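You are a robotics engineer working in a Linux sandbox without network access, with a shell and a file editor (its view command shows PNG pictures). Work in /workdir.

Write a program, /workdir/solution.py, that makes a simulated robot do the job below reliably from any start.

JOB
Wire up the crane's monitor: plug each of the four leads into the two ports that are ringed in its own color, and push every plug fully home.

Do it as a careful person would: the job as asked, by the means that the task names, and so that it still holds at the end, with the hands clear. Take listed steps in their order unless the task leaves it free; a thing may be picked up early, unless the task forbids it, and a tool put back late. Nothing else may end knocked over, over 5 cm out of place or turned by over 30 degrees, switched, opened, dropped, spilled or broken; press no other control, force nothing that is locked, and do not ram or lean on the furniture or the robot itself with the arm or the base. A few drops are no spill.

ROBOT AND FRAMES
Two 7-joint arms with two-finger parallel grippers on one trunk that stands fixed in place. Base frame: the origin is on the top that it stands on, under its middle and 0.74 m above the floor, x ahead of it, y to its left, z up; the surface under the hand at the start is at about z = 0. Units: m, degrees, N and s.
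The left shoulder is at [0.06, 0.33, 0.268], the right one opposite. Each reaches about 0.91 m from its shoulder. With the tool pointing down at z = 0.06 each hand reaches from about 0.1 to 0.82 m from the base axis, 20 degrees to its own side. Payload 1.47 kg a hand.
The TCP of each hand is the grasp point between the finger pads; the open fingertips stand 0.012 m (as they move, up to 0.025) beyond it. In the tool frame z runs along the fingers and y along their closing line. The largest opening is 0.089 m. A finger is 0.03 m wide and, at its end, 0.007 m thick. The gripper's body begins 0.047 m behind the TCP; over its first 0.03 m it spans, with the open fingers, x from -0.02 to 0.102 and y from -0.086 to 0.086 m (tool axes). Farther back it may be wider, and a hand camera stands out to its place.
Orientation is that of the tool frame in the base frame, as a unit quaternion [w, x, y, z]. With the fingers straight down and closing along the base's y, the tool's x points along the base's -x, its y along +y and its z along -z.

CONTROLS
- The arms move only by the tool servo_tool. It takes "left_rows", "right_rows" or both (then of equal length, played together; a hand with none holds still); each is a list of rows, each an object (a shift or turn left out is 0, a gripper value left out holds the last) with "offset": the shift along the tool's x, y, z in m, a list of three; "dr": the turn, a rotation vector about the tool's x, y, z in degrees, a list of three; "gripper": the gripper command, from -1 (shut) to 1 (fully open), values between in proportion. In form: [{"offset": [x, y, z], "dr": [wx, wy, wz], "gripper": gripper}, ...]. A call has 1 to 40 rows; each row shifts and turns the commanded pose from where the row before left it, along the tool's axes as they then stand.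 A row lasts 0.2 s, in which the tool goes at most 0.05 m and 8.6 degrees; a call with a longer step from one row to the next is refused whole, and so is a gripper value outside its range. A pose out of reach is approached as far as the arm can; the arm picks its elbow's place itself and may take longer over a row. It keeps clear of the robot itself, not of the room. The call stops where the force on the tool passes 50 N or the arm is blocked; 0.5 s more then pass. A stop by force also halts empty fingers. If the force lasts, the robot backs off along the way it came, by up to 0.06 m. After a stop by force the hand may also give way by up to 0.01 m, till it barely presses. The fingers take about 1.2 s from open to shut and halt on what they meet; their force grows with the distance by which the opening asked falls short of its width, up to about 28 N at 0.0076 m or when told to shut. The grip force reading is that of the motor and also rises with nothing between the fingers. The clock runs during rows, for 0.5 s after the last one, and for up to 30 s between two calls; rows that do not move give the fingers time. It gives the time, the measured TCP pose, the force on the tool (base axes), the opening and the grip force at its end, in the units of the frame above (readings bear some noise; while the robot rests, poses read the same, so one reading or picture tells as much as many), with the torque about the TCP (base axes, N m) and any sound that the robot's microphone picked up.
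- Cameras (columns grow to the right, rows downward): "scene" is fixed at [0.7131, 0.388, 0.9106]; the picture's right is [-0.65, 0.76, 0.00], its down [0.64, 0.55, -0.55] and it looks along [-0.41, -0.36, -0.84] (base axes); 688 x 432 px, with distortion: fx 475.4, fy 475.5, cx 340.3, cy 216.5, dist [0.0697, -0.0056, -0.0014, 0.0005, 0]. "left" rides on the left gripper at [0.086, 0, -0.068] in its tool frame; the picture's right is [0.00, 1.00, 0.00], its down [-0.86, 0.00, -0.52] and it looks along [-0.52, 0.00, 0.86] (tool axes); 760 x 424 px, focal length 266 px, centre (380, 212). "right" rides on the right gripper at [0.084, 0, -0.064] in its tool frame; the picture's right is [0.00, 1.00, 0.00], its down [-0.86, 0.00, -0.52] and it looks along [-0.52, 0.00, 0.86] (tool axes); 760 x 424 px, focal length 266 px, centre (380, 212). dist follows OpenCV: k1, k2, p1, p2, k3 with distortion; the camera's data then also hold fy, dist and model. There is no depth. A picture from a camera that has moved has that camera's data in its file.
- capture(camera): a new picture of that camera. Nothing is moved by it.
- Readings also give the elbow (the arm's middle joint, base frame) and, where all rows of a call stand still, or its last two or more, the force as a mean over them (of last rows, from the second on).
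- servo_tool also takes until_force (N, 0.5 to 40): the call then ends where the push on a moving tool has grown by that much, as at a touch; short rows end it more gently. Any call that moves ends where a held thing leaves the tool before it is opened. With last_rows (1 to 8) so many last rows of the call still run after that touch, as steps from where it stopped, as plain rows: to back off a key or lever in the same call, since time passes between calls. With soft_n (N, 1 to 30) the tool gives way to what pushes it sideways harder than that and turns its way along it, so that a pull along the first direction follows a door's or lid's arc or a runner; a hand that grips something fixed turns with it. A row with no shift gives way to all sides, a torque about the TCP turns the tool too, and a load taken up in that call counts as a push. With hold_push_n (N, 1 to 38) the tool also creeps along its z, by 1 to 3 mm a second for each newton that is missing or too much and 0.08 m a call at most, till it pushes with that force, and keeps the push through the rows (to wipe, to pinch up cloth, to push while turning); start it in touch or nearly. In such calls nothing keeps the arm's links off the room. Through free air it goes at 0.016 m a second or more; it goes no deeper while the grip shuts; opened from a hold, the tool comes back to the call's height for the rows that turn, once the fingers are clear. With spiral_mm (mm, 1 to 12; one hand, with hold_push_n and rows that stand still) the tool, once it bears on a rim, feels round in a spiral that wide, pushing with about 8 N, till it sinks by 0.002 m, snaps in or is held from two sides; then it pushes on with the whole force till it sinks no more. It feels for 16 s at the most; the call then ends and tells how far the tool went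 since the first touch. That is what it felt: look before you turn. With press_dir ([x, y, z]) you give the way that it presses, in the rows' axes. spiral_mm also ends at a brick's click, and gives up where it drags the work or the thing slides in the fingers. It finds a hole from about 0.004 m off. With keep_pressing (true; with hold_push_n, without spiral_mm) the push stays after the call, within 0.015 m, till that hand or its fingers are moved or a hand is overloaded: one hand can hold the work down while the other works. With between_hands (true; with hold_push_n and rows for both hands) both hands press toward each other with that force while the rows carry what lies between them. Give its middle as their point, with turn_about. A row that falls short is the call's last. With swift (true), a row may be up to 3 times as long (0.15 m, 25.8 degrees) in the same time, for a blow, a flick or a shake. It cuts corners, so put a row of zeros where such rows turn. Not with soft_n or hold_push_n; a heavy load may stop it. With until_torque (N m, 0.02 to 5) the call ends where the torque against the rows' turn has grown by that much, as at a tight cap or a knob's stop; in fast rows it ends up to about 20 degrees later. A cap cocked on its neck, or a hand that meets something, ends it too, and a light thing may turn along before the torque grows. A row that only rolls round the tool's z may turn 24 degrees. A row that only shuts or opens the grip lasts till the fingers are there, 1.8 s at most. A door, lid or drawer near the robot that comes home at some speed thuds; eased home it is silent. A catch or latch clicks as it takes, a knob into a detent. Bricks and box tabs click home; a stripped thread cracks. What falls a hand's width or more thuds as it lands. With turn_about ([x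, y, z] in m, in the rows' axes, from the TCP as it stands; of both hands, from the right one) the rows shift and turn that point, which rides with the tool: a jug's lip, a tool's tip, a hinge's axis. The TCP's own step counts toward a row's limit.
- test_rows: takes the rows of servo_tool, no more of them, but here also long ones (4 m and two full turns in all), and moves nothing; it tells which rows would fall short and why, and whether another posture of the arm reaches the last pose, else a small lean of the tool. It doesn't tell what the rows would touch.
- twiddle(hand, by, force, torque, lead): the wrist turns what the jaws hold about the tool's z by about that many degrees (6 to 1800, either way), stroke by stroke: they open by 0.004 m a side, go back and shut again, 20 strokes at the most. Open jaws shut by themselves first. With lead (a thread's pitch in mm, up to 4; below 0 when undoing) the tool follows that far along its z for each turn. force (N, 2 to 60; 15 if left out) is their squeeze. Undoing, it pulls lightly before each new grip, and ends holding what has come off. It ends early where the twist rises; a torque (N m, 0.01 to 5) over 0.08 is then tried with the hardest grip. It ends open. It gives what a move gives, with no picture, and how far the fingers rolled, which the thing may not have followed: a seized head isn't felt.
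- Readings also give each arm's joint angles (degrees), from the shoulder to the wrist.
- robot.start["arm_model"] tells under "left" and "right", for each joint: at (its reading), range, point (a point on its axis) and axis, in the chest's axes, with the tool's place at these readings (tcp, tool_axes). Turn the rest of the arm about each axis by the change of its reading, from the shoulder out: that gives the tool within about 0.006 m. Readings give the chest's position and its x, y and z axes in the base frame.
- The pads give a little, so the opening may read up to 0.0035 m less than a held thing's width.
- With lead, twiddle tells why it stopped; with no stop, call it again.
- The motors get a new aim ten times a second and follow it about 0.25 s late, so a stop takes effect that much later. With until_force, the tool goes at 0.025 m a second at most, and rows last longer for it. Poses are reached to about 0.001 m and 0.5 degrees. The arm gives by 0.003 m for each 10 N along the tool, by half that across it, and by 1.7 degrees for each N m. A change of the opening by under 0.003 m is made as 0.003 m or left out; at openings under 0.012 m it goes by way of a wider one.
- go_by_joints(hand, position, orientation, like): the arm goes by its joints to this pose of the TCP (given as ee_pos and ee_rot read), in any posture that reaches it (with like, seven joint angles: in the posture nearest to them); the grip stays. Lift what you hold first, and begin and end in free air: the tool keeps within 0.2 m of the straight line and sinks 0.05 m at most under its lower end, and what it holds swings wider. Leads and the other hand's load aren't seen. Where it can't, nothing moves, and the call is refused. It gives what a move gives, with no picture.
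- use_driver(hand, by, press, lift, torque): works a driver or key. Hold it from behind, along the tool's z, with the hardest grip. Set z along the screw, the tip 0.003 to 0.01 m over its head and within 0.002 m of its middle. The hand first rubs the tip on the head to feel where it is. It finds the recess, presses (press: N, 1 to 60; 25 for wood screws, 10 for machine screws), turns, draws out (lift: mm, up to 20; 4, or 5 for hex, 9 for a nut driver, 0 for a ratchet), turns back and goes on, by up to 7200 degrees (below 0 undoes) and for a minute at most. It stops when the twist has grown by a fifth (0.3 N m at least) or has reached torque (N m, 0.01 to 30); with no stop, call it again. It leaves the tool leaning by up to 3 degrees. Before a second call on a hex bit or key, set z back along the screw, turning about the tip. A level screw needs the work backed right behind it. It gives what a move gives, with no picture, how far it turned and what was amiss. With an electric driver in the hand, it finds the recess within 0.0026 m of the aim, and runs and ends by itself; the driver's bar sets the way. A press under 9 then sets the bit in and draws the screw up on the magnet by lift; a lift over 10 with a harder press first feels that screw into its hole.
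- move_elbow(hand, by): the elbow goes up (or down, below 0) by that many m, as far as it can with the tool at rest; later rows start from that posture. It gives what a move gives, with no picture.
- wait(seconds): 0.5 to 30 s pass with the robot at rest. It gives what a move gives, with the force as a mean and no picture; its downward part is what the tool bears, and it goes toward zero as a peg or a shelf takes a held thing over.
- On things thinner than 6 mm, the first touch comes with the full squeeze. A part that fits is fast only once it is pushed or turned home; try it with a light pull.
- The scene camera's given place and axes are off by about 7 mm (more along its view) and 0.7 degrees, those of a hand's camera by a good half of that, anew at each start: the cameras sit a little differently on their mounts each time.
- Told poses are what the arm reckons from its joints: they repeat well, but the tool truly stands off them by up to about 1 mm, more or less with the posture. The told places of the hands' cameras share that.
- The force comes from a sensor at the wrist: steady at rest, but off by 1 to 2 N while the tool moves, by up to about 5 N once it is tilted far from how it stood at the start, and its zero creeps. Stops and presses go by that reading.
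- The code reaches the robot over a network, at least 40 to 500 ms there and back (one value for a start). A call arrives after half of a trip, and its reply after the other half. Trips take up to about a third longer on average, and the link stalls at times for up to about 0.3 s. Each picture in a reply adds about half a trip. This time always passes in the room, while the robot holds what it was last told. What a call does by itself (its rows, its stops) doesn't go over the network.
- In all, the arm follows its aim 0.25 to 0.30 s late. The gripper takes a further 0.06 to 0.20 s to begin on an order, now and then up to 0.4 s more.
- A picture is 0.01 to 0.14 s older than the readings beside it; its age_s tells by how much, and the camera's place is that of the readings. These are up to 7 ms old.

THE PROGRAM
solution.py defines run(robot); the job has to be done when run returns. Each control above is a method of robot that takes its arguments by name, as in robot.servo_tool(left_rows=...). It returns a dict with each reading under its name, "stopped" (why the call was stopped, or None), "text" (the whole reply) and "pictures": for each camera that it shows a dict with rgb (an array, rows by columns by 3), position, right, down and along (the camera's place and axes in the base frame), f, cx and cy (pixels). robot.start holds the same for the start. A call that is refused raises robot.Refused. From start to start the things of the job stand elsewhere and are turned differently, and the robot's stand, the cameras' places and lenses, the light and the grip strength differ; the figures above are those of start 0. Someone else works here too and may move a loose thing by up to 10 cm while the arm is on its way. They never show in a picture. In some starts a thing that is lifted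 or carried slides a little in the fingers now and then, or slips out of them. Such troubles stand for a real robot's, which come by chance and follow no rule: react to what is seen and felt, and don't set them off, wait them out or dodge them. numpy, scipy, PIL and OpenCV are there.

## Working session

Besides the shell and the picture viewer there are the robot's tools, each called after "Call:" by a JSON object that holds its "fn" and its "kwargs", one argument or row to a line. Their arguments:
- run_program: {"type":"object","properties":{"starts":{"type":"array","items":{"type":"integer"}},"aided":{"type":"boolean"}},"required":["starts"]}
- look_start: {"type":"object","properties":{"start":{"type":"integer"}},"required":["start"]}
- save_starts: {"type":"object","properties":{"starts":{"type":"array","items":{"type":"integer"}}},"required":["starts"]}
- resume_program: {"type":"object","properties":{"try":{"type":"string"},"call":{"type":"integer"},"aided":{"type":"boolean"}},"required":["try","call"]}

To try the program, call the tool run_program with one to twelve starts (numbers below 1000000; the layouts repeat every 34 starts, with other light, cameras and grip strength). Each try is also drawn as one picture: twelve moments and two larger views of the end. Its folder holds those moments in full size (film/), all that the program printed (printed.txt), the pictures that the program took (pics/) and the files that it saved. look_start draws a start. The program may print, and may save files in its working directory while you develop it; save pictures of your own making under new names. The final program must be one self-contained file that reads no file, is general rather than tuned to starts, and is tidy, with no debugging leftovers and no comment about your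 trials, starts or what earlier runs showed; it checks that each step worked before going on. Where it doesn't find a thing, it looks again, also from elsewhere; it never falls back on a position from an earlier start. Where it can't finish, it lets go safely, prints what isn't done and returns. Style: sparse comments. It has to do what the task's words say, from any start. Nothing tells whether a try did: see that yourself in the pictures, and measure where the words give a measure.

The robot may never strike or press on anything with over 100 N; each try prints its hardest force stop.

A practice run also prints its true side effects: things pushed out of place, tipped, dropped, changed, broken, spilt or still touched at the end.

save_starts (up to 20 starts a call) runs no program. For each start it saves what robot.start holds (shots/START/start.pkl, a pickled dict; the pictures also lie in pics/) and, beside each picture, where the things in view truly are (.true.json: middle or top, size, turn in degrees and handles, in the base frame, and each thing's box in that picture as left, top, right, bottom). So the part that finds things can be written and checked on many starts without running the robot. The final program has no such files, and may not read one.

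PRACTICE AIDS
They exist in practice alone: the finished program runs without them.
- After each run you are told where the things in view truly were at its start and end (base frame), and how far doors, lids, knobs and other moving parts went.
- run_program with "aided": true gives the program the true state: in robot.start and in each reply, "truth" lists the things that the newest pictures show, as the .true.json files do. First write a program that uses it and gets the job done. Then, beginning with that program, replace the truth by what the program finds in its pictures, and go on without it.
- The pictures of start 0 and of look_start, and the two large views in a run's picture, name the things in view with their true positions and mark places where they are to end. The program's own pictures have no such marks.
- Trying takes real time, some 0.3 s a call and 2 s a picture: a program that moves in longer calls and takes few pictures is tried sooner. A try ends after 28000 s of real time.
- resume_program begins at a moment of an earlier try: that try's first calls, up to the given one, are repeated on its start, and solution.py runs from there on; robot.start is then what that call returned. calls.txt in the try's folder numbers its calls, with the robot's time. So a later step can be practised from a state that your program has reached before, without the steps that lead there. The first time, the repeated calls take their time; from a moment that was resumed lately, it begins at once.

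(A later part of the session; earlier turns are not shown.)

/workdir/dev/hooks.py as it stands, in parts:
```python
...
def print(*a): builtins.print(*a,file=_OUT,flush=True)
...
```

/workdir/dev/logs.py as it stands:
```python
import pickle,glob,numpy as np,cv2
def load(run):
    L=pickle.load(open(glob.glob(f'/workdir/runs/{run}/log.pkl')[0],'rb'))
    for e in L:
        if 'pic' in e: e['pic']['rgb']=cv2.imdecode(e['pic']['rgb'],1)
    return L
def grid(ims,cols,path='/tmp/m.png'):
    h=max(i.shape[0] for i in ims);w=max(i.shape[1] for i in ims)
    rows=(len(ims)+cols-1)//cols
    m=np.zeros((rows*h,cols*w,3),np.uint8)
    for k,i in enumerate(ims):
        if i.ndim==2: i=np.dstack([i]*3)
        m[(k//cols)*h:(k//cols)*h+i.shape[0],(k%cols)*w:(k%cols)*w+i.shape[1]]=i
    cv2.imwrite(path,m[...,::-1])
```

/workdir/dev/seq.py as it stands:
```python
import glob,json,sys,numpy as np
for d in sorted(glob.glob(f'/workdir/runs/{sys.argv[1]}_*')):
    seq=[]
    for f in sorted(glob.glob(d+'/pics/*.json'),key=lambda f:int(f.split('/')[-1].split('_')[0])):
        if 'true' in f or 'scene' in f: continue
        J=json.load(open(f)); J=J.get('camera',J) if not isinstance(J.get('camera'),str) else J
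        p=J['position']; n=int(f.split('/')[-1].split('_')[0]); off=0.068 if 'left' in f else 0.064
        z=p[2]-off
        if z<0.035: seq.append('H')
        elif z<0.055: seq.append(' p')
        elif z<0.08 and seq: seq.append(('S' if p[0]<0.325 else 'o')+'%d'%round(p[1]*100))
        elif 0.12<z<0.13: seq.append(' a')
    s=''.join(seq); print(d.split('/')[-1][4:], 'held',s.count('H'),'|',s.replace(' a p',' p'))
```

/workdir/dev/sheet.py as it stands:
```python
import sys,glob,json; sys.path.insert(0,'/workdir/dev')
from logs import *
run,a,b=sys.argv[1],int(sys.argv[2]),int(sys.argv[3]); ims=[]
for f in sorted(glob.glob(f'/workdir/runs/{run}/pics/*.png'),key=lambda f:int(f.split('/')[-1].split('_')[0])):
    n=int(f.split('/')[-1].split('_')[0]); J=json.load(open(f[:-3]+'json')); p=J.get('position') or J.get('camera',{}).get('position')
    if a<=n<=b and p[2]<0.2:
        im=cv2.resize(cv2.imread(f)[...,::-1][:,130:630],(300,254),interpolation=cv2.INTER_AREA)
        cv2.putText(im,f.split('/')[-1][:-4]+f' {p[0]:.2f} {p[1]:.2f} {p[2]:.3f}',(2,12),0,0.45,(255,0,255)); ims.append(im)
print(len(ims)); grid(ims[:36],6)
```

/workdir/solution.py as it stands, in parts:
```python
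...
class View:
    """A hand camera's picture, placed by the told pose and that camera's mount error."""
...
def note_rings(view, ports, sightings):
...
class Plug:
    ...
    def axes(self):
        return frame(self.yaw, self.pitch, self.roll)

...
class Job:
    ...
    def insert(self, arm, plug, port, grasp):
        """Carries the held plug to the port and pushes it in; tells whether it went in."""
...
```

```bash
cd /workdir && python3 dev/sheet.py 036_start715091 365 790
```

```text
35
```

View /tmp/m.png

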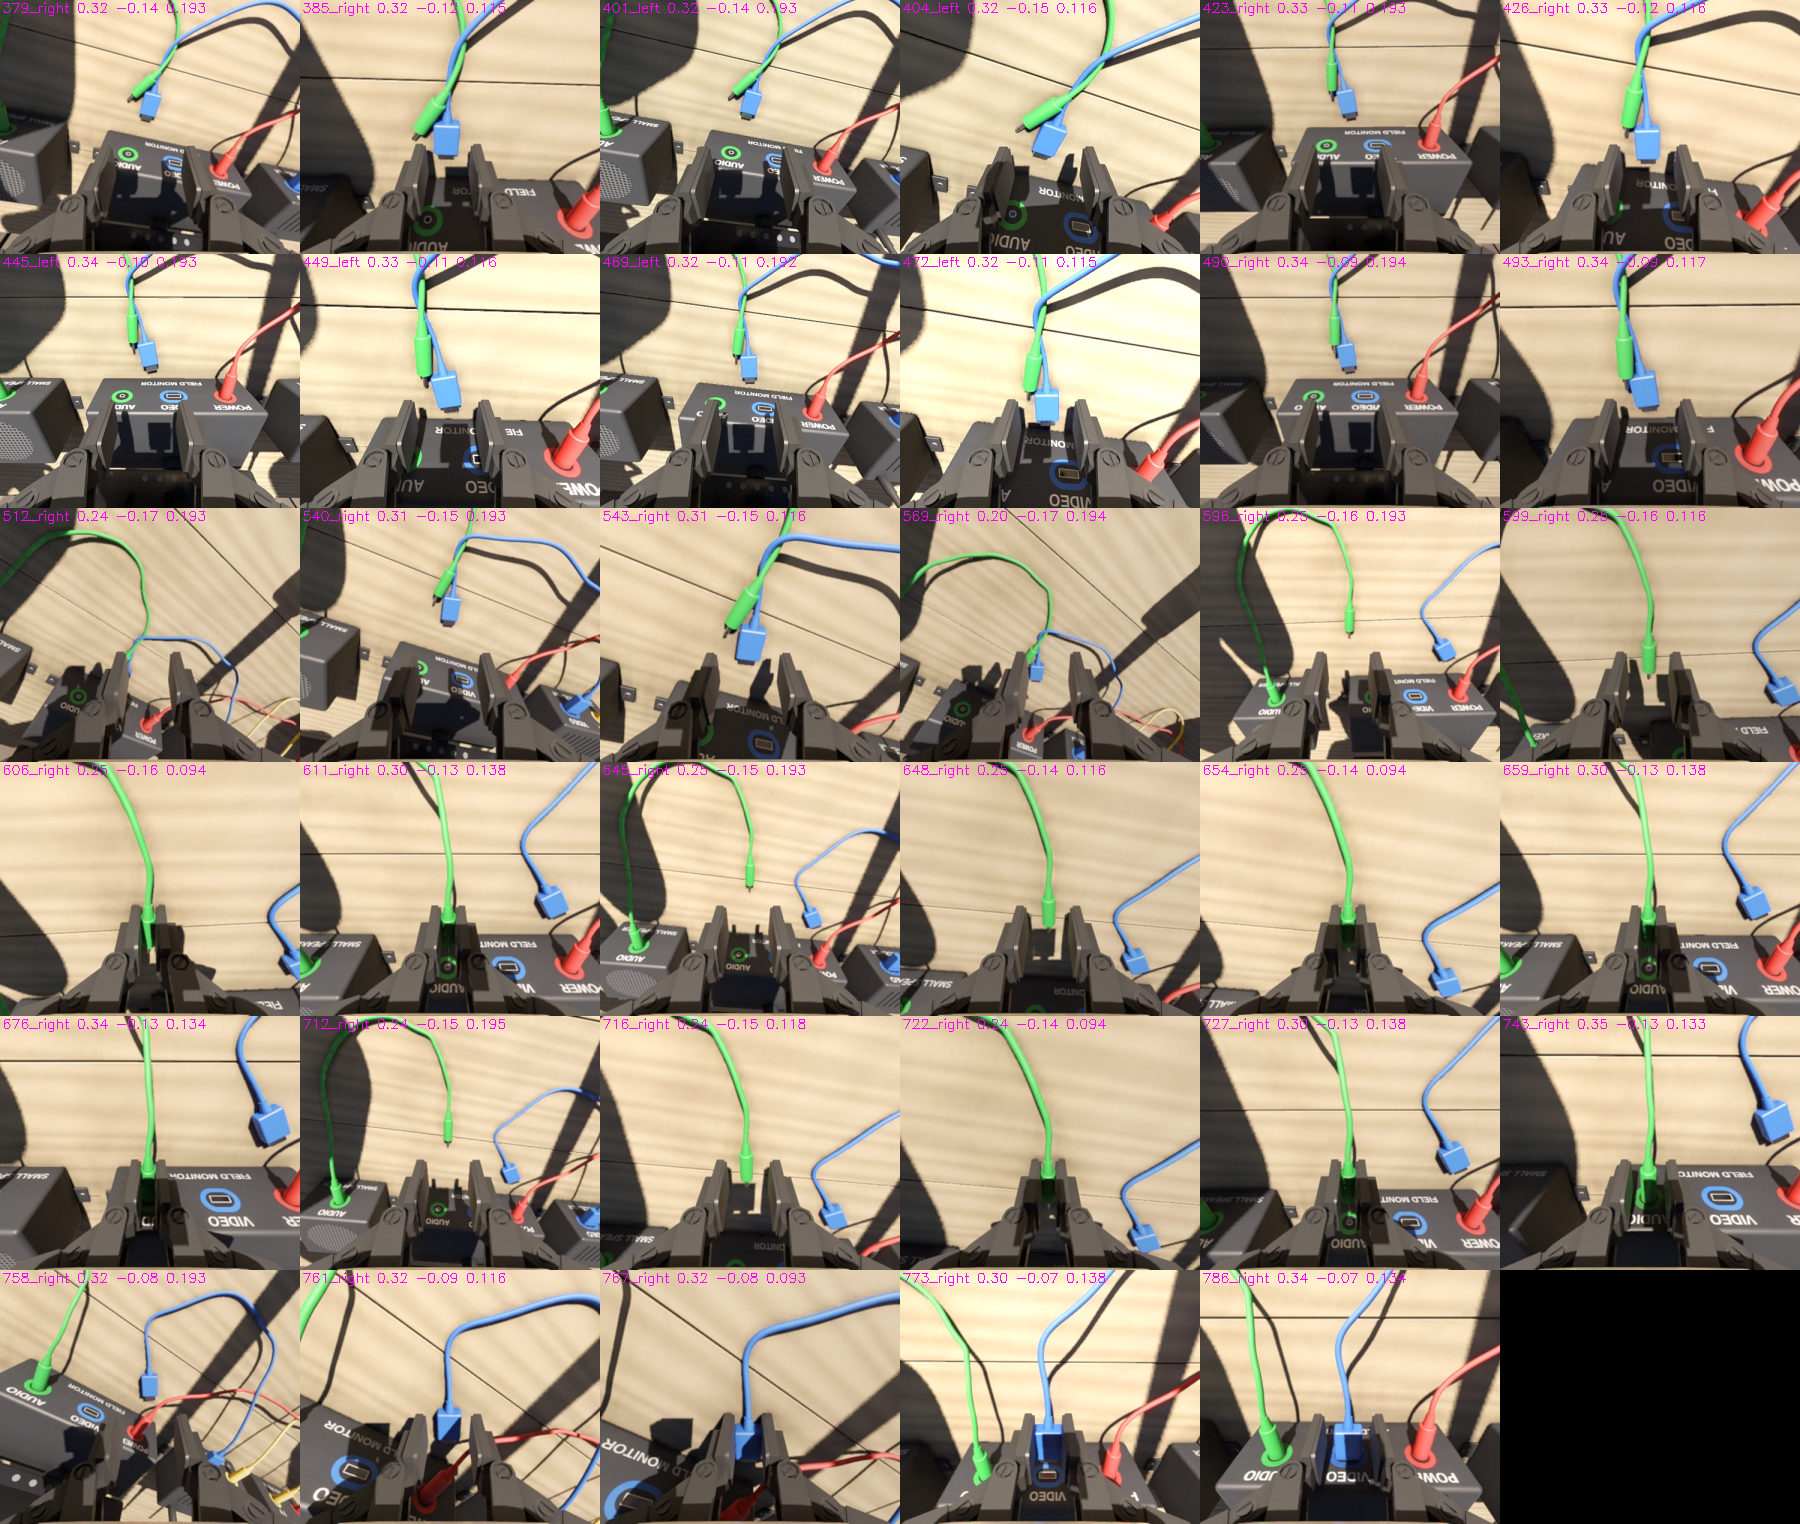

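```bash
cd /workdir && cmp solution.py runs/036_start950431/solution.py && echo final in place; python3 - <<'E'
import random,glob
random.seed(78)
used={int(d.split('start')[1]) for d in glob.glob('runs/*start*')}
r=[random.randrange(1000,29000)*34+k for k in (1,2,4,7,8,9,10,14,15,16,17,18)]
print(r,any(x in used for x in r))
E
```

```text
final in place
[941393, 243068, 140968, 368465, 774664, 847765, 320698, 862220, 510253, 72028, 764303, 198102] False
```

Call:
{"fn": "run_program", "kwargs": {
  "starts": [941393,243068,140968,368465,774664,847765,320698,862220,510253,72028,764303,198102]
}}

```text
start 941393: the program ran to its end; ended at 971 s after 567 calls; force stops 0; side effects: none; picture: runs/039_start941393/film.png
truly, at the start (base frame, m): yellow lead middle [0.306, 0.497, 0.003]; yellow plug middle [0.415, 0.53, 0.006], turned -94.0 degrees; yellow plug middle [0.41, 0.451, 0.006], turned -94.0 degrees; red lead middle [0.28, 0.159, 0.002]; red plug middle [0.403, 0.273, 0.006], turned -91.0 degrees; red plug middle [0.401, 0.043, 0.006], turned -91.0 degrees; blue lead middle [0.251, -0.031, 0.003]; blue plug middle [0.367, -0.006, 0.006], turned -100.0 degrees; blue plug middle [0.352, -0.094, 0.006], turned -100.0 degrees; green lead middle [0.315, -0.221, 0.003]; green plug middle [0.414, -0.16, 0.006], turned -78.0 degrees; green plug middle [0.43, -0.239, 0.006], turned -78.0 degrees
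truly, at the end (base frame, m): yellow lead middle [0.332, 0.322, 0.023]; yellow plug middle [0.435, 0.38, 0.045], turned -90.0 degrees; yellow plug middle [0.435, 0.265, 0.045], turned -90.0 degrees; red lead middle [0.346, 0.267, 0.017]; red plug middle [0.435, 0.45, 0.045], turned -91.0 degrees; red plug middle [0.435, 0.085, 0.045], turned -91.0 degrees; blue lead middle [0.333, 0.116, 0.022]; blue plug middle [0.435, 0.205, 0.045], turned -90.0 degrees; blue plug middle [0.434, 0.025, 0.045], turned -91.0 degrees; green lead middle [0.334, -0.104, 0.023]; green plug middle [0.437, -0.035, 0.045], turned -90.0 degrees; green plug middle [0.437, -0.175, 0.045], turned -90.0 degrees

start 243068: the program ran to its end; ended at 806 s after 485 calls; force stops 0; side effects: none; picture: runs/039_start243068/film.png
truly, at the start (base frame, m): yellow lead middle [0.224, 0.413, 0.003]; yellow plug middle [0.334, 0.385, 0.006], turned -125.0 degrees; yellow plug middle [0.289, 0.32, 0.006], turned -125.0 degrees; red lead middle [0.244, 0.137, 0.002]; red plug middle [0.394, 0.21, 0.006], turned -107.0 degrees; red plug middle [0.325, -0.01, 0.006], turned -108.0 degrees; blue lead middle [0.266, -0.192, 0.003]; blue plug middle [0.339, -0.098, 0.006], turned -60.0 degrees; blue plug middle [0.384, -0.177, 0.006], turned -60.0 degrees; green lead middle [0.314, -0.382, 0.003]; green plug middle [0.393, -0.297, 0.006], turned -63.0 degrees; green plug middle [0.429, -0.368, 0.006], turned -63.0 degrees
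truly, at the end (base frame, m): yellow lead middle [0.332, 0.222, 0.023]; yellow plug middle [0.435, 0.28, 0.045], turned -90.0 degrees; yellow plug middle [0.435, 0.165, 0.045], turned -90.0 degrees; red lead middle [0.343, 0.167, 0.021]; red plug middle [0.435, 0.35, 0.044], turned -90.0 degrees; red plug middle [0.435, -0.015, 0.045], turned -90.0 degrees; blue lead middle [0.333, 0.015, 0.022]; blue plug middle [0.435, 0.105, 0.045], turned -90.0 degrees; blue plug middle [0.434, -0.075, 0.045], turned -90.0 degrees; green lead middle [0.334, -0.204, 0.023]; green plug middle [0.437, -0.135, 0.045], turned -90.0 degrees; green plug middle [0.437, -0.275, 0.045], turned -89.0 degrees

start 140968: the program ran to its end; ended at 1051 s after 508 calls; force stops 0; side effects: none; picture: runs/039_start140968/film.png
truly, at the start (base frame, m): yellow lead middle [0.3, 0.388, 0.003]; yellow plug middle [0.414, 0.384, 0.006], turned -113.0 degrees; yellow plug middle [0.383, 0.31, 0.006], turned -113.0 degrees; red lead middle [0.247, 0.164, 0.002]; red plug middle [0.411, 0.201, 0.006], turned -121.0 degrees; red plug middle [0.293, 0.003, 0.006], turned -121.0 degrees; blue lead middle [0.246, -0.032, 0.003]; blue plug middle [0.364, -0.045, 0.006], turned -118.0 degrees; blue plug middle [0.321, -0.124, 0.006], turned -118.0 degrees; green lead middle [0.257, -0.339, 0.003]; green plug middle [0.346, -0.264, 0.006], turned -70.0 degrees; green plug middle [0.373, -0.34, 0.006], turned -70.0 degrees
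truly, at the end (base frame, m): yellow lead middle [0.332, 0.222, 0.022]; yellow plug middle [0.435, 0.28, 0.045], turned -91.0 degrees; yellow plug middle [0.435, 0.165, 0.045], turned -90.0 degrees; red lead middle [0.344, 0.165, 0.021]; red plug middle [0.435, 0.35, 0.045], turned -90.0 degrees; red plug middle [0.435, -0.015, 0.045], turned -90.0 degrees; blue lead middle [0.333, 0.015, 0.022]; blue plug middle [0.435, 0.105, 0.045], turned -90.0 degrees; blue plug middle [0.434, -0.075, 0.045], turned -90.0 degrees; green lead middle [0.334, -0.204, 0.023]; green plug middle [0.437, -0.135, 0.045], turned -90.0 degrees; green plug middle [0.437, -0.275, 0.045], turned -90.0 degrees

start 368465: the program ran to its end; ended at 833 s after 505 calls; force stops 0; side effects: none; picture: runs/039_start368465/film.png
truly, at the start (base frame, m): yellow lead middle [0.3, 0.196, 0.003]; yellow plug middle [0.387, 0.269, 0.006], turned -71.0 degrees; yellow plug middle [0.414, 0.193, 0.006], turned -71.0 degrees; red lead middle [0.259, 0.047, 0.003]; red plug middle [0.294, 0.205, 0.006], turned -54.0 degrees; red plug middle [0.43, 0.02, 0.006], turned -54.0 degrees; blue lead middle [0.249, -0.092, 0.003]; blue plug middle [0.362, -0.053, 0.006], turned -93.0 degrees; blue plug middle [0.357, -0.143, 0.006], turned -93.0 degrees; green lead middle [0.224, -0.325, 0.003]; green plug middle [0.312, -0.249, 0.006], turned -69.0 degrees; green plug middle [0.34, -0.324, 0.006], turned -69.0 degrees
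truly, at the end (base frame, m): yellow lead middle [0.332, 0.223, 0.022]; yellow plug middle [0.435, 0.28, 0.045], turned -90.0 degrees; yellow plug middle [0.435, 0.165, 0.045], turned -90.0 degrees; red lead middle [0.341, 0.171, 0.027]; red plug middle [0.435, 0.35, 0.044], turned -91.0 degrees; red plug middle [0.435, -0.015, 0.045], turned -90.0 degrees; blue lead middle [0.333, 0.015, 0.023]; blue plug middle [0.435, 0.105, 0.045], turned -90.0 degrees; blue plug middle [0.434, -0.075, 0.045], turned -90.0 degrees; green lead middle [0.334, -0.205, 0.023]; green plug middle [0.437, -0.135, 0.045], turned -90.0 degrees; green plug middle [0.437, -0.275, 0.045], turned -90.0 degrees

start 774664: the program ran to its end; ended at 1359 s after 858 calls; force stops 0; side effects: none; picture: runs/039_start774664/film.png
truly, at the start (base frame, m): yellow lead middle [0.274, 0.385, 0.003]; yellow plug middle [0.388, 0.374, 0.006], turned -116.0 degrees; yellow plug middle [0.352, 0.302, 0.006], turned -117.0 degrees; red lead middle [0.244, 0.087, 0.002]; red plug middle [0.294, 0.247, 0.006], turned -60.0 degrees; red plug middle [0.407, 0.047, 0.006], turned -60.0 degrees; blue lead middle [0.234, -0.071, 0.003]; blue plug middle [0.35, -0.047, 0.006], turned -100.0 degrees; blue plug middle [0.334, -0.135, 0.006], turned -100.0 degrees; green lead middle [0.261, -0.256, 0.003]; green plug middle [0.369, -0.213, 0.006], turned -88.0 degrees; green plug middle [0.371, -0.293, 0.006], turned -88.0 degrees
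truly, at the end (base frame, m): yellow lead middle [0.332, 0.222, 0.022]; yellow plug middle [0.435, 0.28, 0.045], turned -90.0 degrees; yellow plug middle [0.435, 0.165, 0.045], turned -90.0 degrees; red lead middle [0.343, 0.167, 0.027]; red plug middle [0.435, 0.35, 0.045], turned -90.0 degrees; red plug middle [0.435, -0.015, 0.045], turned -90.0 degrees; blue lead middle [0.333, 0.015, 0.023]; blue plug middle [0.435, 0.105, 0.045], turned -90.0 degrees; blue plug middle [0.435, -0.075, 0.045], turned -90.0 degrees; green lead middle [0.334, -0.207, 0.024]; green plug middle [0.437, -0.135, 0.045], turned -90.0 degrees; green plug middle [0.437, -0.275, 0.045], turned -89.0 degrees

start 847765: the program ran to its end; ended at 1827 s after 1102 calls; force stops 0; side effects: none; picture: runs/039_start847765/film.png
truly, at the start (base frame, m): yellow lead middle [0.265, 0.383, 0.003]; yellow plug middle [0.375, 0.354, 0.006], turned -125.0 degrees; yellow plug middle [0.329, 0.289, 0.006], turned -125.0 degrees; red lead middle [0.236, 0.145, 0.002]; red plug middle [0.39, 0.212, 0.006], turned -110.0 degrees; red plug middle [0.312, -0.005, 0.006], turned -110.0 degrees; blue lead middle [0.263, -0.071, 0.003]; blue plug middle [0.38, -0.093, 0.006], turned -123.0 degrees; blue plug middle [0.332, -0.169, 0.006], turned -123.0 degrees; green lead middle [0.263, -0.309, 0.003]; green plug middle [0.352, -0.235, 0.006], turned -71.0 degrees; green plug middle [0.379, -0.311, 0.006], turned -71.0 degrees
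truly, at the end (base frame, m): yellow lead middle [0.347, 0.233, 0.025]; yellow plug middle [0.435, 0.165, 0.045], turned -90.0 degrees; yellow plug middle [0.435, 0.28, 0.045], turned -90.0 degrees; red lead middle [0.344, 0.165, 0.023]; red plug middle [0.435, 0.35, 0.045], turned -90.0 degrees; red plug middle [0.435, -0.015, 0.045], turned -90.0 degrees; blue lead middle [0.333, 0.015, 0.022]; blue plug middle [0.434, 0.105, 0.045], turned -90.0 degrees; blue plug middle [0.434, -0.075, 0.045], turned -90.0 degrees; green lead middle [0.334, -0.204, 0.023]; green plug middle [0.437, -0.135, 0.045], turned -90.0 degrees; green plug middle [0.437, -0.275, 0.045], turned -90.0 degrees

start 320698: the program ran to its end; ended at 957 s after 584 calls; force stops 0; side effects: none; picture: runs/039_start320698/film.png
truly, at the start (base frame, m): yellow lead middle [0.275, 0.298, 0.003]; yellow plug middle [0.359, 0.375, 0.006], turned -68.0 degrees; yellow plug middle [0.389, 0.301, 0.006], turned -68.0 degrees; red lead middle [0.194, 0.054, 0.003]; red plug middle [0.253, 0.21, 0.006], turned -63.0 degrees; red plug middle [0.354, 0.005, 0.006], turned -64.0 degrees; blue lead middle [0.295, -0.09, 0.004]; blue plug middle [0.408, -0.074, 0.006], turned -105.0 degrees; blue plug middle [0.396, -0.154, 0.006], turned -100.0 degrees; green lead middle [0.241, -0.189, 0.003]; green plug middle [0.353, -0.22, 0.006], turned -126.0 degrees; green plug middle [0.306, -0.285, 0.006], turned -126.0 degrees
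truly, at the end (base frame, m): yellow lead middle [0.332, 0.221, 0.022]; yellow plug middle [0.435, 0.28, 0.045], turned -90.0 degrees; yellow plug middle [0.435, 0.165, 0.045], turned -90.0 degrees; red lead middle [0.343, 0.165, 0.029]; red plug middle [0.435, 0.35, 0.045], turned -90.0 degrees; red plug middle [0.435, -0.015, 0.045], turned -90.0 degrees; blue lead middle [0.333, 0.015, 0.022]; blue plug middle [0.435, 0.105, 0.045], turned -90.0 degrees; blue plug middle [0.434, -0.075, 0.045], turned -90.0 degrees; green lead middle [0.333, -0.205, 0.023]; green plug middle [0.437, -0.135, 0.045], turned -89.0 degrees; green plug middle [0.437, -0.275, 0.045], turned -89.0 degrees

start 862220: the program ran to its end; ended at 739 s after 464 calls; force stops 0; side effects: none; picture: runs/039_start862220/film.png
truly, at the start (base frame, m): yellow lead middle [0.3, 0.335, 0.003]; yellow plug middle [0.412, 0.358, 0.006], turned -99.0 degrees; yellow plug middle [0.399, 0.279, 0.006], turned -99.0 degrees; red lead middle [0.243, 0.136, 0.002]; red plug middle [0.376, 0.237, 0.006], turned -96.0 degrees; red plug middle [0.352, 0.008, 0.006], turned -96.0 degrees; blue lead middle [0.279, -0.115, 0.003]; blue plug middle [0.382, -0.059, 0.006], turned -81.0 degrees; blue plug middle [0.396, -0.148, 0.006], turned -85.0 degrees; green lead middle [0.299, -0.229, 0.003]; green plug middle [0.413, -0.257, 0.006], turned -125.0 degrees; green plug middle [0.366, -0.322, 0.006], turned -125.0 degrees
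truly, at the end (base frame, m): yellow lead middle [0.332, 0.222, 0.023]; yellow plug middle [0.435, 0.28, 0.045], turned -91.0 degrees; yellow plug middle [0.435, 0.165, 0.045], turned -90.0 degrees; red lead middle [0.344, 0.168, 0.021]; red plug middle [0.435, 0.35, 0.045], turned -90.0 degrees; red plug middle [0.435, -0.015, 0.045], turned -90.0 degrees; blue lead middle [0.333, 0.015, 0.022]; blue plug middle [0.435, 0.105, 0.045], turned -90.0 degrees; blue plug middle [0.434, -0.075, 0.045], turned -90.0 degrees; green lead middle [0.334, -0.205, 0.023]; green plug middle [0.437, -0.135, 0.045], turned -90.0 degrees; green plug middle [0.437, -0.275, 0.045], turned -89.0 degrees

start 510253: the program ran to its end; ended at 849 s after 509 calls; force stops 0; side effects: none; picture: runs/039_start510253/film.png
truly, at the start (base frame, m): yellow lead middle [0.198, 0.18, 0.004]; yellow plug middle [0.285, 0.258, 0.007], turned -68.0 degrees; yellow plug middle [0.31, 0.178, 0.006], turned -68.0 degrees; red lead middle [0.234, 0.138, 0.002]; red plug middle [0.391, 0.198, 0.006], turned -113.0 degrees; red plug middle [0.302, -0.015, 0.006], turned -111.0 degrees; blue lead middle [0.3, -0.128, 0.003]; blue plug middle [0.399, -0.063, 0.006], turned -79.0 degrees; blue plug middle [0.416, -0.151, 0.006], turned -79.0 degrees; green lead middle [0.216, -0.203, 0.003]; green plug middle [0.295, -0.119, 0.007], turned -62.0 degrees; green plug middle [0.332, -0.189, 0.006], turned -63.0 degrees
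truly, at the end (base frame, m): yellow lead middle [0.332, 0.224, 0.023]; yellow plug middle [0.435, 0.28, 0.044], turned -91.0 degrees; yellow plug middle [0.435, 0.165, 0.045], turned -91.0 degrees; red lead middle [0.346, 0.166, 0.016]; red plug middle [0.435, 0.35, 0.045], turned -90.0 degrees; red plug middle [0.435, -0.015, 0.045], turned -90.0 degrees; blue lead middle [0.336, 0.011, 0.025]; blue plug middle [0.435, 0.105, 0.045], turned -90.0 degrees; blue plug middle [0.434, -0.075, 0.046], turned -90.0 degrees; green lead middle [0.334, -0.206, 0.023]; green plug middle [0.437, -0.135, 0.045], turned -90.0 degrees; green plug middle [0.437, -0.275, 0.045], turned -90.0 degrees

start 72028: the program ran to its end; ended at 834 s after 505 calls; force stops 0; side effects: none; picture: runs/039_start72028/film.png
truly, at the start (base frame, m): yellow lead middle [0.285, 0.395, 0.003]; yellow plug middle [0.398, 0.38, 0.006], turned -118.0 degrees; yellow plug middle [0.361, 0.31, 0.006], turned -118.0 degrees; red lead middle [0.198, 0.131, 0.002]; red plug middle [0.362, 0.166, 0.006], turned -121.0 degrees; red plug middle [0.242, -0.031, 0.006], turned -121.0 degrees; blue lead middle [0.259, -0.103, 0.003]; blue plug middle [0.377, -0.085, 0.006], turned -103.0 degrees; blue plug middle [0.356, -0.172, 0.006], turned -103.0 degrees; green lead middle [0.279, -0.293, 0.003]; green plug middle [0.37, -0.22, 0.006], turned -71.0 degrees; green plug middle [0.396, -0.295, 0.006], turned -71.0 degrees
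truly, at the end (base frame, m): yellow lead middle [0.332, 0.222, 0.023]; yellow plug middle [0.435, 0.28, 0.045], turned -90.0 degrees; yellow plug middle [0.435, 0.165, 0.045], turned -90.0 degrees; red lead middle [0.342, 0.166, 0.026]; red plug middle [0.435, 0.35, 0.045], turned -90.0 degrees; red plug middle [0.435, -0.015, 0.045], turned -90.0 degrees; blue lead middle [0.333, 0.015, 0.021]; blue plug middle [0.435, 0.105, 0.045], turned -90.0 degrees; blue plug middle [0.434, -0.075, 0.045], turned -90.0 degrees; green lead middle [0.334, -0.205, 0.023]; green plug middle [0.437, -0.135, 0.045], turned -90.0 degrees; green plug middle [0.437, -0.275, 0.045], turned -90.0 degrees

start 764303: the program ran to its end; ended at 1007 s after 533 calls; force stops 0; side effects: none; picture: runs/039_start764303/film.png
truly, at the start (base frame, m): yellow lead middle [0.218, 0.251, 0.003]; yellow plug middle [0.329, 0.278, 0.006], turned -97.0 degrees; yellow plug middle [0.319, 0.199, 0.006], turned -97.0 degrees; red lead middle [0.137, 0.01, 0.003]; red plug middle [0.272, 0.109, 0.006], turned -97.0 degrees; red plug middle [0.242, -0.122, 0.006], turned -97.0 degrees; blue lead middle [0.28, -0.148, 0.003]; blue plug middle [0.389, -0.099, 0.006], turned -88.0 degrees; blue plug middle [0.392, -0.189, 0.006], turned -88.0 degrees; green lead middle [0.324, -0.364, 0.003]; green plug middle [0.404, -0.281, 0.006], turned -64.0 degrees; green plug middle [0.439, -0.353, 0.006], turned -64.0 degrees
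truly, at the end (base frame, m): yellow lead middle [0.332, 0.222, 0.022]; yellow plug middle [0.435, 0.28, 0.045], turned -90.0 degrees; yellow plug middle [0.435, 0.165, 0.045], turned -90.0 degrees; red lead middle [0.34, 0.168, 0.027]; red plug middle [0.435, 0.35, 0.044], turned -90.0 degrees; red plug middle [0.434, -0.015, 0.046], turned -91.0 degrees; blue lead middle [0.333, 0.014, 0.022]; blue plug middle [0.435, 0.105, 0.045], turned -90.0 degrees; blue plug middle [0.434, -0.075, 0.045], turned -90.0 degrees; green lead middle [0.334, -0.203, 0.023]; green plug middle [0.437, -0.135, 0.045], turned -90.0 degrees; green plug middle [0.437, -0.275, 0.045], turned -90.0 degrees

start 198102: the program ran to its end; ended at 918 s after 462 calls; force stops 0; side effects: none; picture: runs/039_start198102/film.png
truly, at the start (base frame, m): yellow lead middle [0.219, 0.392, 0.003]; yellow plug middle [0.332, 0.405, 0.006], turned -104.0 degrees; yellow plug middle [0.313, 0.327, 0.006], turned -104.0 degrees; red lead middle [0.25, 0.16, 0.002]; red plug middle [0.384, 0.26, 0.006], turned -96.0 degrees; red plug middle [0.358, 0.032, 0.006], turned -96.0 degrees; blue lead middle [0.241, -0.116, 0.003]; blue plug middle [0.339, -0.048, 0.006], turned -78.0 degrees; blue plug middle [0.359, -0.136, 0.006], turned -78.0 degrees; green lead middle [0.307, -0.294, 0.003]; green plug middle [0.396, -0.22, 0.006], turned -70.0 degrees; green plug middle [0.423, -0.295, 0.006], turned -70.0 degrees
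truly, at the end (base frame, m): yellow lead middle [0.332, 0.272, 0.022]; yellow plug middle [0.435, 0.33, 0.044], turned -91.0 degrees; yellow plug middle [0.435, 0.215, 0.045], turned -90.0 degrees; red lead middle [0.344, 0.217, 0.021]; red plug middle [0.435, 0.4, 0.044], turned -90.0 degrees; red plug middle [0.435, 0.035, 0.045], turned -90.0 degrees; blue lead middle [0.333, 0.065, 0.022]; blue plug middle [0.435, 0.155, 0.045], turned -90.0 degrees; blue plug middle [0.434, -0.025, 0.045], turned -90.0 degrees; green lead middle [0.334, -0.155, 0.023]; green plug middle [0.437, -0.085, 0.045], turned -90.0 degrees; green plug middle [0.437, -0.225, 0.045], turned -90.0 degrees
```

```bash
cd /workdir && cat runs/039_*/printed.txt; python3 dev/seq.py 039; python3 dev/sheet.py 039_start847765 40 1200
```

```text
start140968 held 8 |  pHS17o17 pHS11o11 pHS-2o-2 pHS-8o-8 pHS-14o-14 pHS-28o-28 pHS28o28 p pHS35o35o-28o-14o-8o-2o11o17o28
start198102 held 8 |  pHS3o4 pHS22o22 pHS16o15 pHS-2o-3 pHS-9o-9 pHS-22o-23 pHS33o33 pHS40o40o40o-23o-9o-3o4o16o22o33
start243068 held 8 |  pHS-1o-1 pHS10o10 pHS17o17 pHS-7o-8 pHS-13o-13 a pHS-28o-28 pHS28o28 pHS35o35o-28o-13o-7o-1o10o16o28
start320698 held 9 |  pHS17o17 pHS10o11 pHS-8o-8 pHS-14o-14 pHS-2o-2 pHS-28o-28 pHS-28o-28 a pHS28o28 a pHS35o35o-28o-14o-8o-2o11o17o28
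start368465 held 9 |  pHS28o28 pHS35o35 pHS17o17 pHS11o10 pHS-2o-2 pHS-8o-8 pHS-14 pHS-14o-14 pHS-28o-28o-14o-8o-2o11o16o28o35
start510253 held 9 |  pHS11o10 pHS-28o-28 pHS-8 pHS-2o-2 pHS-8o-8 pHS35o35 pHS28o28 pHS17o17 pHS-14o-14o-28o-8o-2o11o17o28o35
start72028 held 8 |  p pHS17o17 pHS11o11 pHS-1o-2 pHS-8o-8 pHS-14o-14 pHS-28o-28 pHS28o28 pHS35o35o-28o-14o-8o-2o11o17o28
start764303 held 8 |  pHS28o28 pHS17o17 pHS35o35 pHS11o11 pHS-8o-8 pHS-14o-14 pHS-28o-28 p pHS-2o-2o-28o-14o-8o11o17o28o35
start774664 held 8 |  pHS-28o-28 a pHS11o10 pHS-1o-1 pHS-7o-7 pHS-14o-13 a a a a a a a a a pHS17o16 pHS28o28 a pHS35o35o-14o-7o-1o10o16o28o-28
start847765 held 8 |  pHS-2o-2 pHS11o11 a pHS28o28 p a p p pHS35o35 pHS16o16 pHS-8o-8 pHS-14o-14 pHS-28o-28o-14o-8o-2o10o17o28o35
start862220 held 8 |  pHS16o17 pHS28o28 pHS35o35 pHS10o10 pHS-2o-2 pHS-8o-8 pHS-14o-14 pHS-28o-28o-14o-8o-2o11o17o28o35
start941393 held 8 |  pHS9o9 p pHS45o45 pHS20o20 pHS26o26o27 pHS3o3o3 a pHS-4o-4 a p pHS-17o-17 pHS38o38o-17o-4o3o9o21o27o45
59
```

```bash
cd /workdir && python3 - <<'E'
import glob,json
for run in ('039_start847765','039_start774664'):
    out=[]
    for f in sorted(glob.glob(f'runs/{run}/pics/*.json'),key=lambda f:int(f.split('/')[-1].split('_')[0])):
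        J=json.load(open(f)); p=J['position']; n=f.split('/')[-1].split('_')
        out.append((int(n[0]),n[1][0],round(p[2],2)))
    print(run,len(out)); s='';last=None
    for n,h,z in out:
        k='.' if z>0.2 else 'a' if z>0.18 else 'o' if z>0.125 else 'p' if z>0.105 else 'H'
        s+=(f' {n}' if k=='a' and last!='a' else '')+k; last=k
    print(s)
E
python3 dev/sheet.py 039_start774664 300 720
```

```text
039_start847765 350
.....oo.oo.oo 28a..oo.oo.oo 56a............... 102apHoo............... 179apHoo............... 249a.............................. 331apHoo............... 407ap............... 458a.............................. 549ap............... 598ap............... 656apHoo............... 728apHoo............... 801apHoo............... 872apHoo............... 940apHoo...............ooooooo..............................
039_start774664 244
.....oo.oo.oo 27a..oo.oo.oo 56a.......... 86apHoo.......... 150a.... 164apHoo.......... 225apHoo.... 274apHoo.......... 330apHoo.... 373a............... 411a............... 450a............... 500a............... 558a.......... 593a.... 607a............... 650a.... 678a.... 691apHoo.... 733apHoo.... 777a.... 806apHooooooooo
20
```

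View /tmp/m.png

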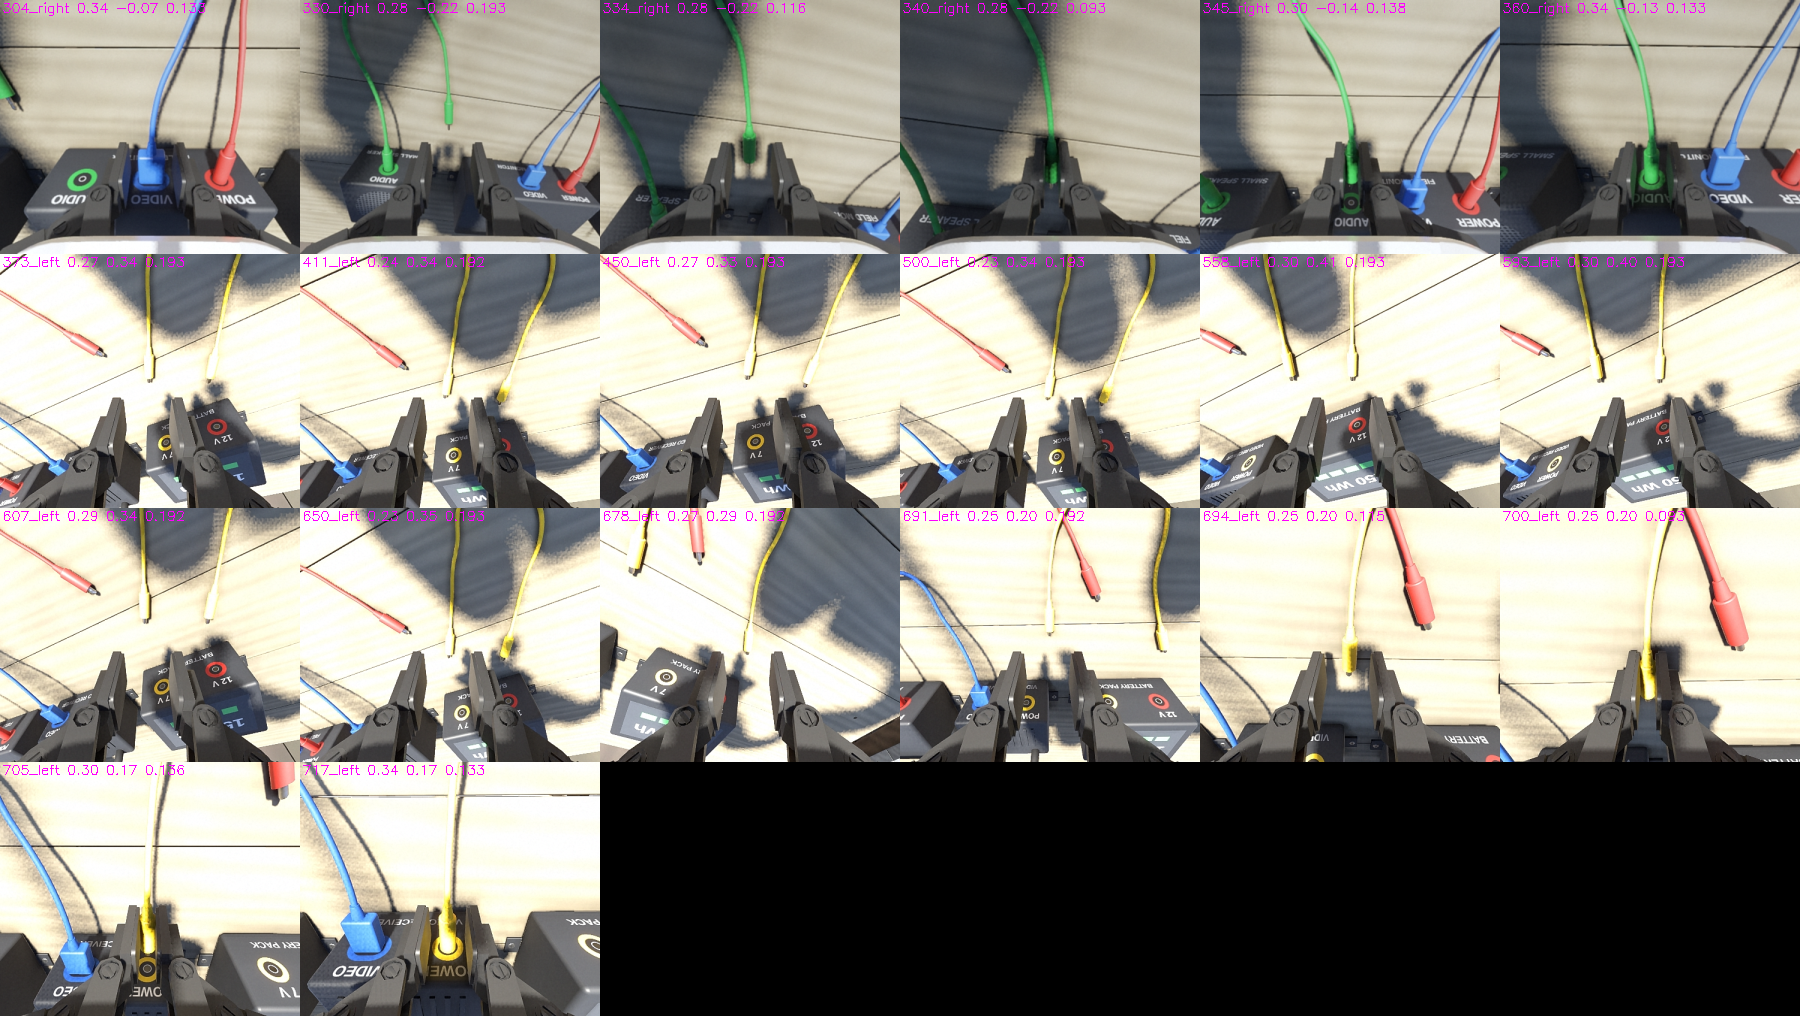

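```bash
cd /workdir && ls dev; cat runs/039_start847765/pics/003_left.json; cat > dev/rings.py <<'E'
import sys,glob,json; sys.path.insert(0,'/workdir'); sys.path.insert(0,'/workdir/dev')
import numpy as np,cv2
import solution as S
class A:
    def __init__(s,name): s.name=name; s.mount=np.zeros(6); s.pos=np.zeros(3); s.axes=np.eye(3); s.width=0.088; s.ports=[]; s.side=1 if name=='left' else -1
def pics(run):
    return sorted(glob.glob(f'/workdir/runs/{run}/pics/*.png'),key=lambda f:int(f.split('/')[-1].split('_')[0]))
def view(f,arm):
    J=json.load(open(f[:-3]+'json')); J['rgb']=cv2.imread(f)[...,::-1].copy()
    cam=np.array([J['right'],J['down'],J['along']]).T
    T=np.array([[0,1,0],[-0.857,0,-0.515],[-0.515,0,0.857]]).T
    arm.axes=cam@np.linalg.inv(T); arm.pos=np.array(J['position'])-arm.axes@([0.086,0,-0.068] if arm.name=='left' else [0.084,0,-0.064])
    return S.View(J,arm)
if __name__=='__main__':
    run=sys.argv[1]; arms={n:A(n) for n in('left','right')}; notes={n:([],[]) for n in arms}
    for f in pics(run):
        n=int(f.split('/')[-1].split('_')[0]); h=f.split('_')[-1][:-4]
        if h=='scene' or n==0 or n>int(sys.argv[2]): continue
        v=view(f,arms[h]); v.name=f.split('/')[-1]; S.note_rings(v,*notes[h])
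    for h,(ports,sight) in notes.items():
        for p in ports: print(h,p.color,p.pos.round(3),[(s[0].name[:3],*s[2].mean(0).round().astype(int).tolist()) for s in sight if s[1] is p])
E
python3 dev/rings.py 039_start847765 62
```

```text
ba1.py
build.sh
collect.py
ed.py
env.py
exp1.py
final.sh
final_v1.py
final_v2.py
geo.py
hooks.py
inject.py
last.py
lib0.py
logs.py
mkresume.py
mont.py
moved.py
probe.py
seq.py
sheet.py
show.py
sum.sh
t_follow.py
t_hand.py
t_held.py
t_held2.py
t_plugs.py
t_seat.py
left red [0.449 0.35  0.045] [('004', 427, 207), ('006', 660, 208), ('016', 598, 227), ('024', 581, 255), ('026', 453, 269), ('028', 406, 260)]
left red [ 0.447 -0.007  0.045] [('004', 83, 205), ('006', 319, 206), ('009', 494, 241), ('011', 410, 261), ('014', 358, 259), ('016', 284, 254), ('018', 239, 272), ('021', 125, 166), ('024', 119, 197)]
left yellow [0.449 0.281 0.045] [('004', 361, 207), ('006', 595, 207), ('016', 559, 231), ('018', 667, 191), ('024', 467, 241), ('026', 384, 248), ('028', 318, 259)]
left yellow [0.448 0.169 0.045] [('004', 253, 206), ('006', 488, 207), ('009', 733, 241), ('014', 591, 213), ('016', 478, 237), ('018', 455, 231), ('021', 370, 255), ('024', 310, 221), ('026', 221, 197), ('028', 173, 258)]
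left blue [0.448 0.11  0.045] [('004', 196, 206), ('006', 431, 207), ('009', 656, 242), ('014', 507, 230), ('016', 425, 242), ('018', 371, 247), ('021', 299, 229), ('024', 240, 212), ('026', 93, 158), ('028', 98, 258)]
left blue [ 0.447 -0.066  0.045] [('004', 26, 205), ('006', 262, 206), ('009', 414, 241), ('011', 339, 237), ('016', 186, 262), ('018', 186, 282), ('024', 67, 190)]
left green [ 0.448 -0.13   0.045] [('006', 205, 205), ('009', 332, 240), ('011', 251, 207), ('014', 229, 285), ('016', 62, 273), ('018', 139, 290), ('024', 19, 184)]
left green [ 0.447 -0.267  0.045] [('006', 73, 204), ('009', 141, 240), ('014', 100, 311), ('018', 50, 307)]
right red [ 0.449 -0.017  0.045] [('032', 652, 205), ('034', 411, 207), ('037', 253, 241), ('039', 331, 268), ('042', 368, 253), ('044', 424, 249), ('046', 473, 263), ('049', 542, 199), ('052', 572, 204), ('056', 700, 258), ('059', 675, 312), ('061', 429, 314)]
right yellow [ 0.45  -0.279  0.045] [('032', 401, 207), ('034', 160, 209), ('056', 357, 259), ('059', 404, 314)]
right yellow [ 0.449 -0.138  0.045] [('032', 536, 206), ('037', 83, 242), ('042', 206, 220), ('044', 294, 238), ('049', 383, 256), ('052', 430, 222), ('056', 541, 258), ('061', 304, 315)]
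right blue [ 0.449 -0.077  0.045] [('032', 594, 205), ('034', 353, 208), ('037', 168, 242), ('042', 290, 238), ('044', 353, 243), ('046', 400, 249), ('049', 457, 229), ('052', 505, 213), ('054', 614, 172), ('056', 620, 258), ('059', 613, 313), ('061', 366, 314)]
right yellow [0.449 0.163 0.045] [('034', 584, 206), ('037', 509, 240), ('039', 604, 174), ('042', 568, 293), ('052', 738, 184), ('061', 615, 313)]
right yellow [0.447 0.277 0.045] [('034', 695, 206), ('037', 672, 239)]
right green [ 0.451 -0.141  0.045] [('034', 295, 208), ('046', 313, 232), ('054', 495, 210)]
right blue [0.449 0.102 0.045] [('034', 526, 207), ('037', 424, 241), ('039', 489, 214), ('044', 625, 264), ('046', 589, 285), ('052', 688, 190)]
right red [ 0.502 -0.144  0.045] [('037', 137, 268)]
right red [0.477 0.187 0.045] [('039', 649, 192), ('046', 636, 294)]
right green [ 0.453 -0.293  0.045] [('039', 146, 332), ('044', 191, 231), ('052', 216, 249), ('054', 317, 265), ('061', 158, 316)]
right red [0.498 0.11  0.045] [('044', 606, 293)]
right red [0.407 0.12  0.045] [('044', 710, 227)]
right red [ 0.482 -0.078  0.045] [('054', 605, 208)]cat: runs/039_start847765/pics/003_left.json: No such file or directory
```

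```bash
cd /workdir && python3 - <<'E'
import sys; sys.path.insert(0,'dev')
from logs import *
d='runs/039_start847765/pics/'
ims=[cv2.imread(d+f)[...,::-1] for f in ('032_right.png','044_right.png','006_left.png','056_right.png')]
ims+=[cv2.imread('runs/039_start774664/pics/'+f)[...,::-1] for f in ('373_left.png','558_left.png')]
grid(ims,2)
E
```

```text
(no output)
```

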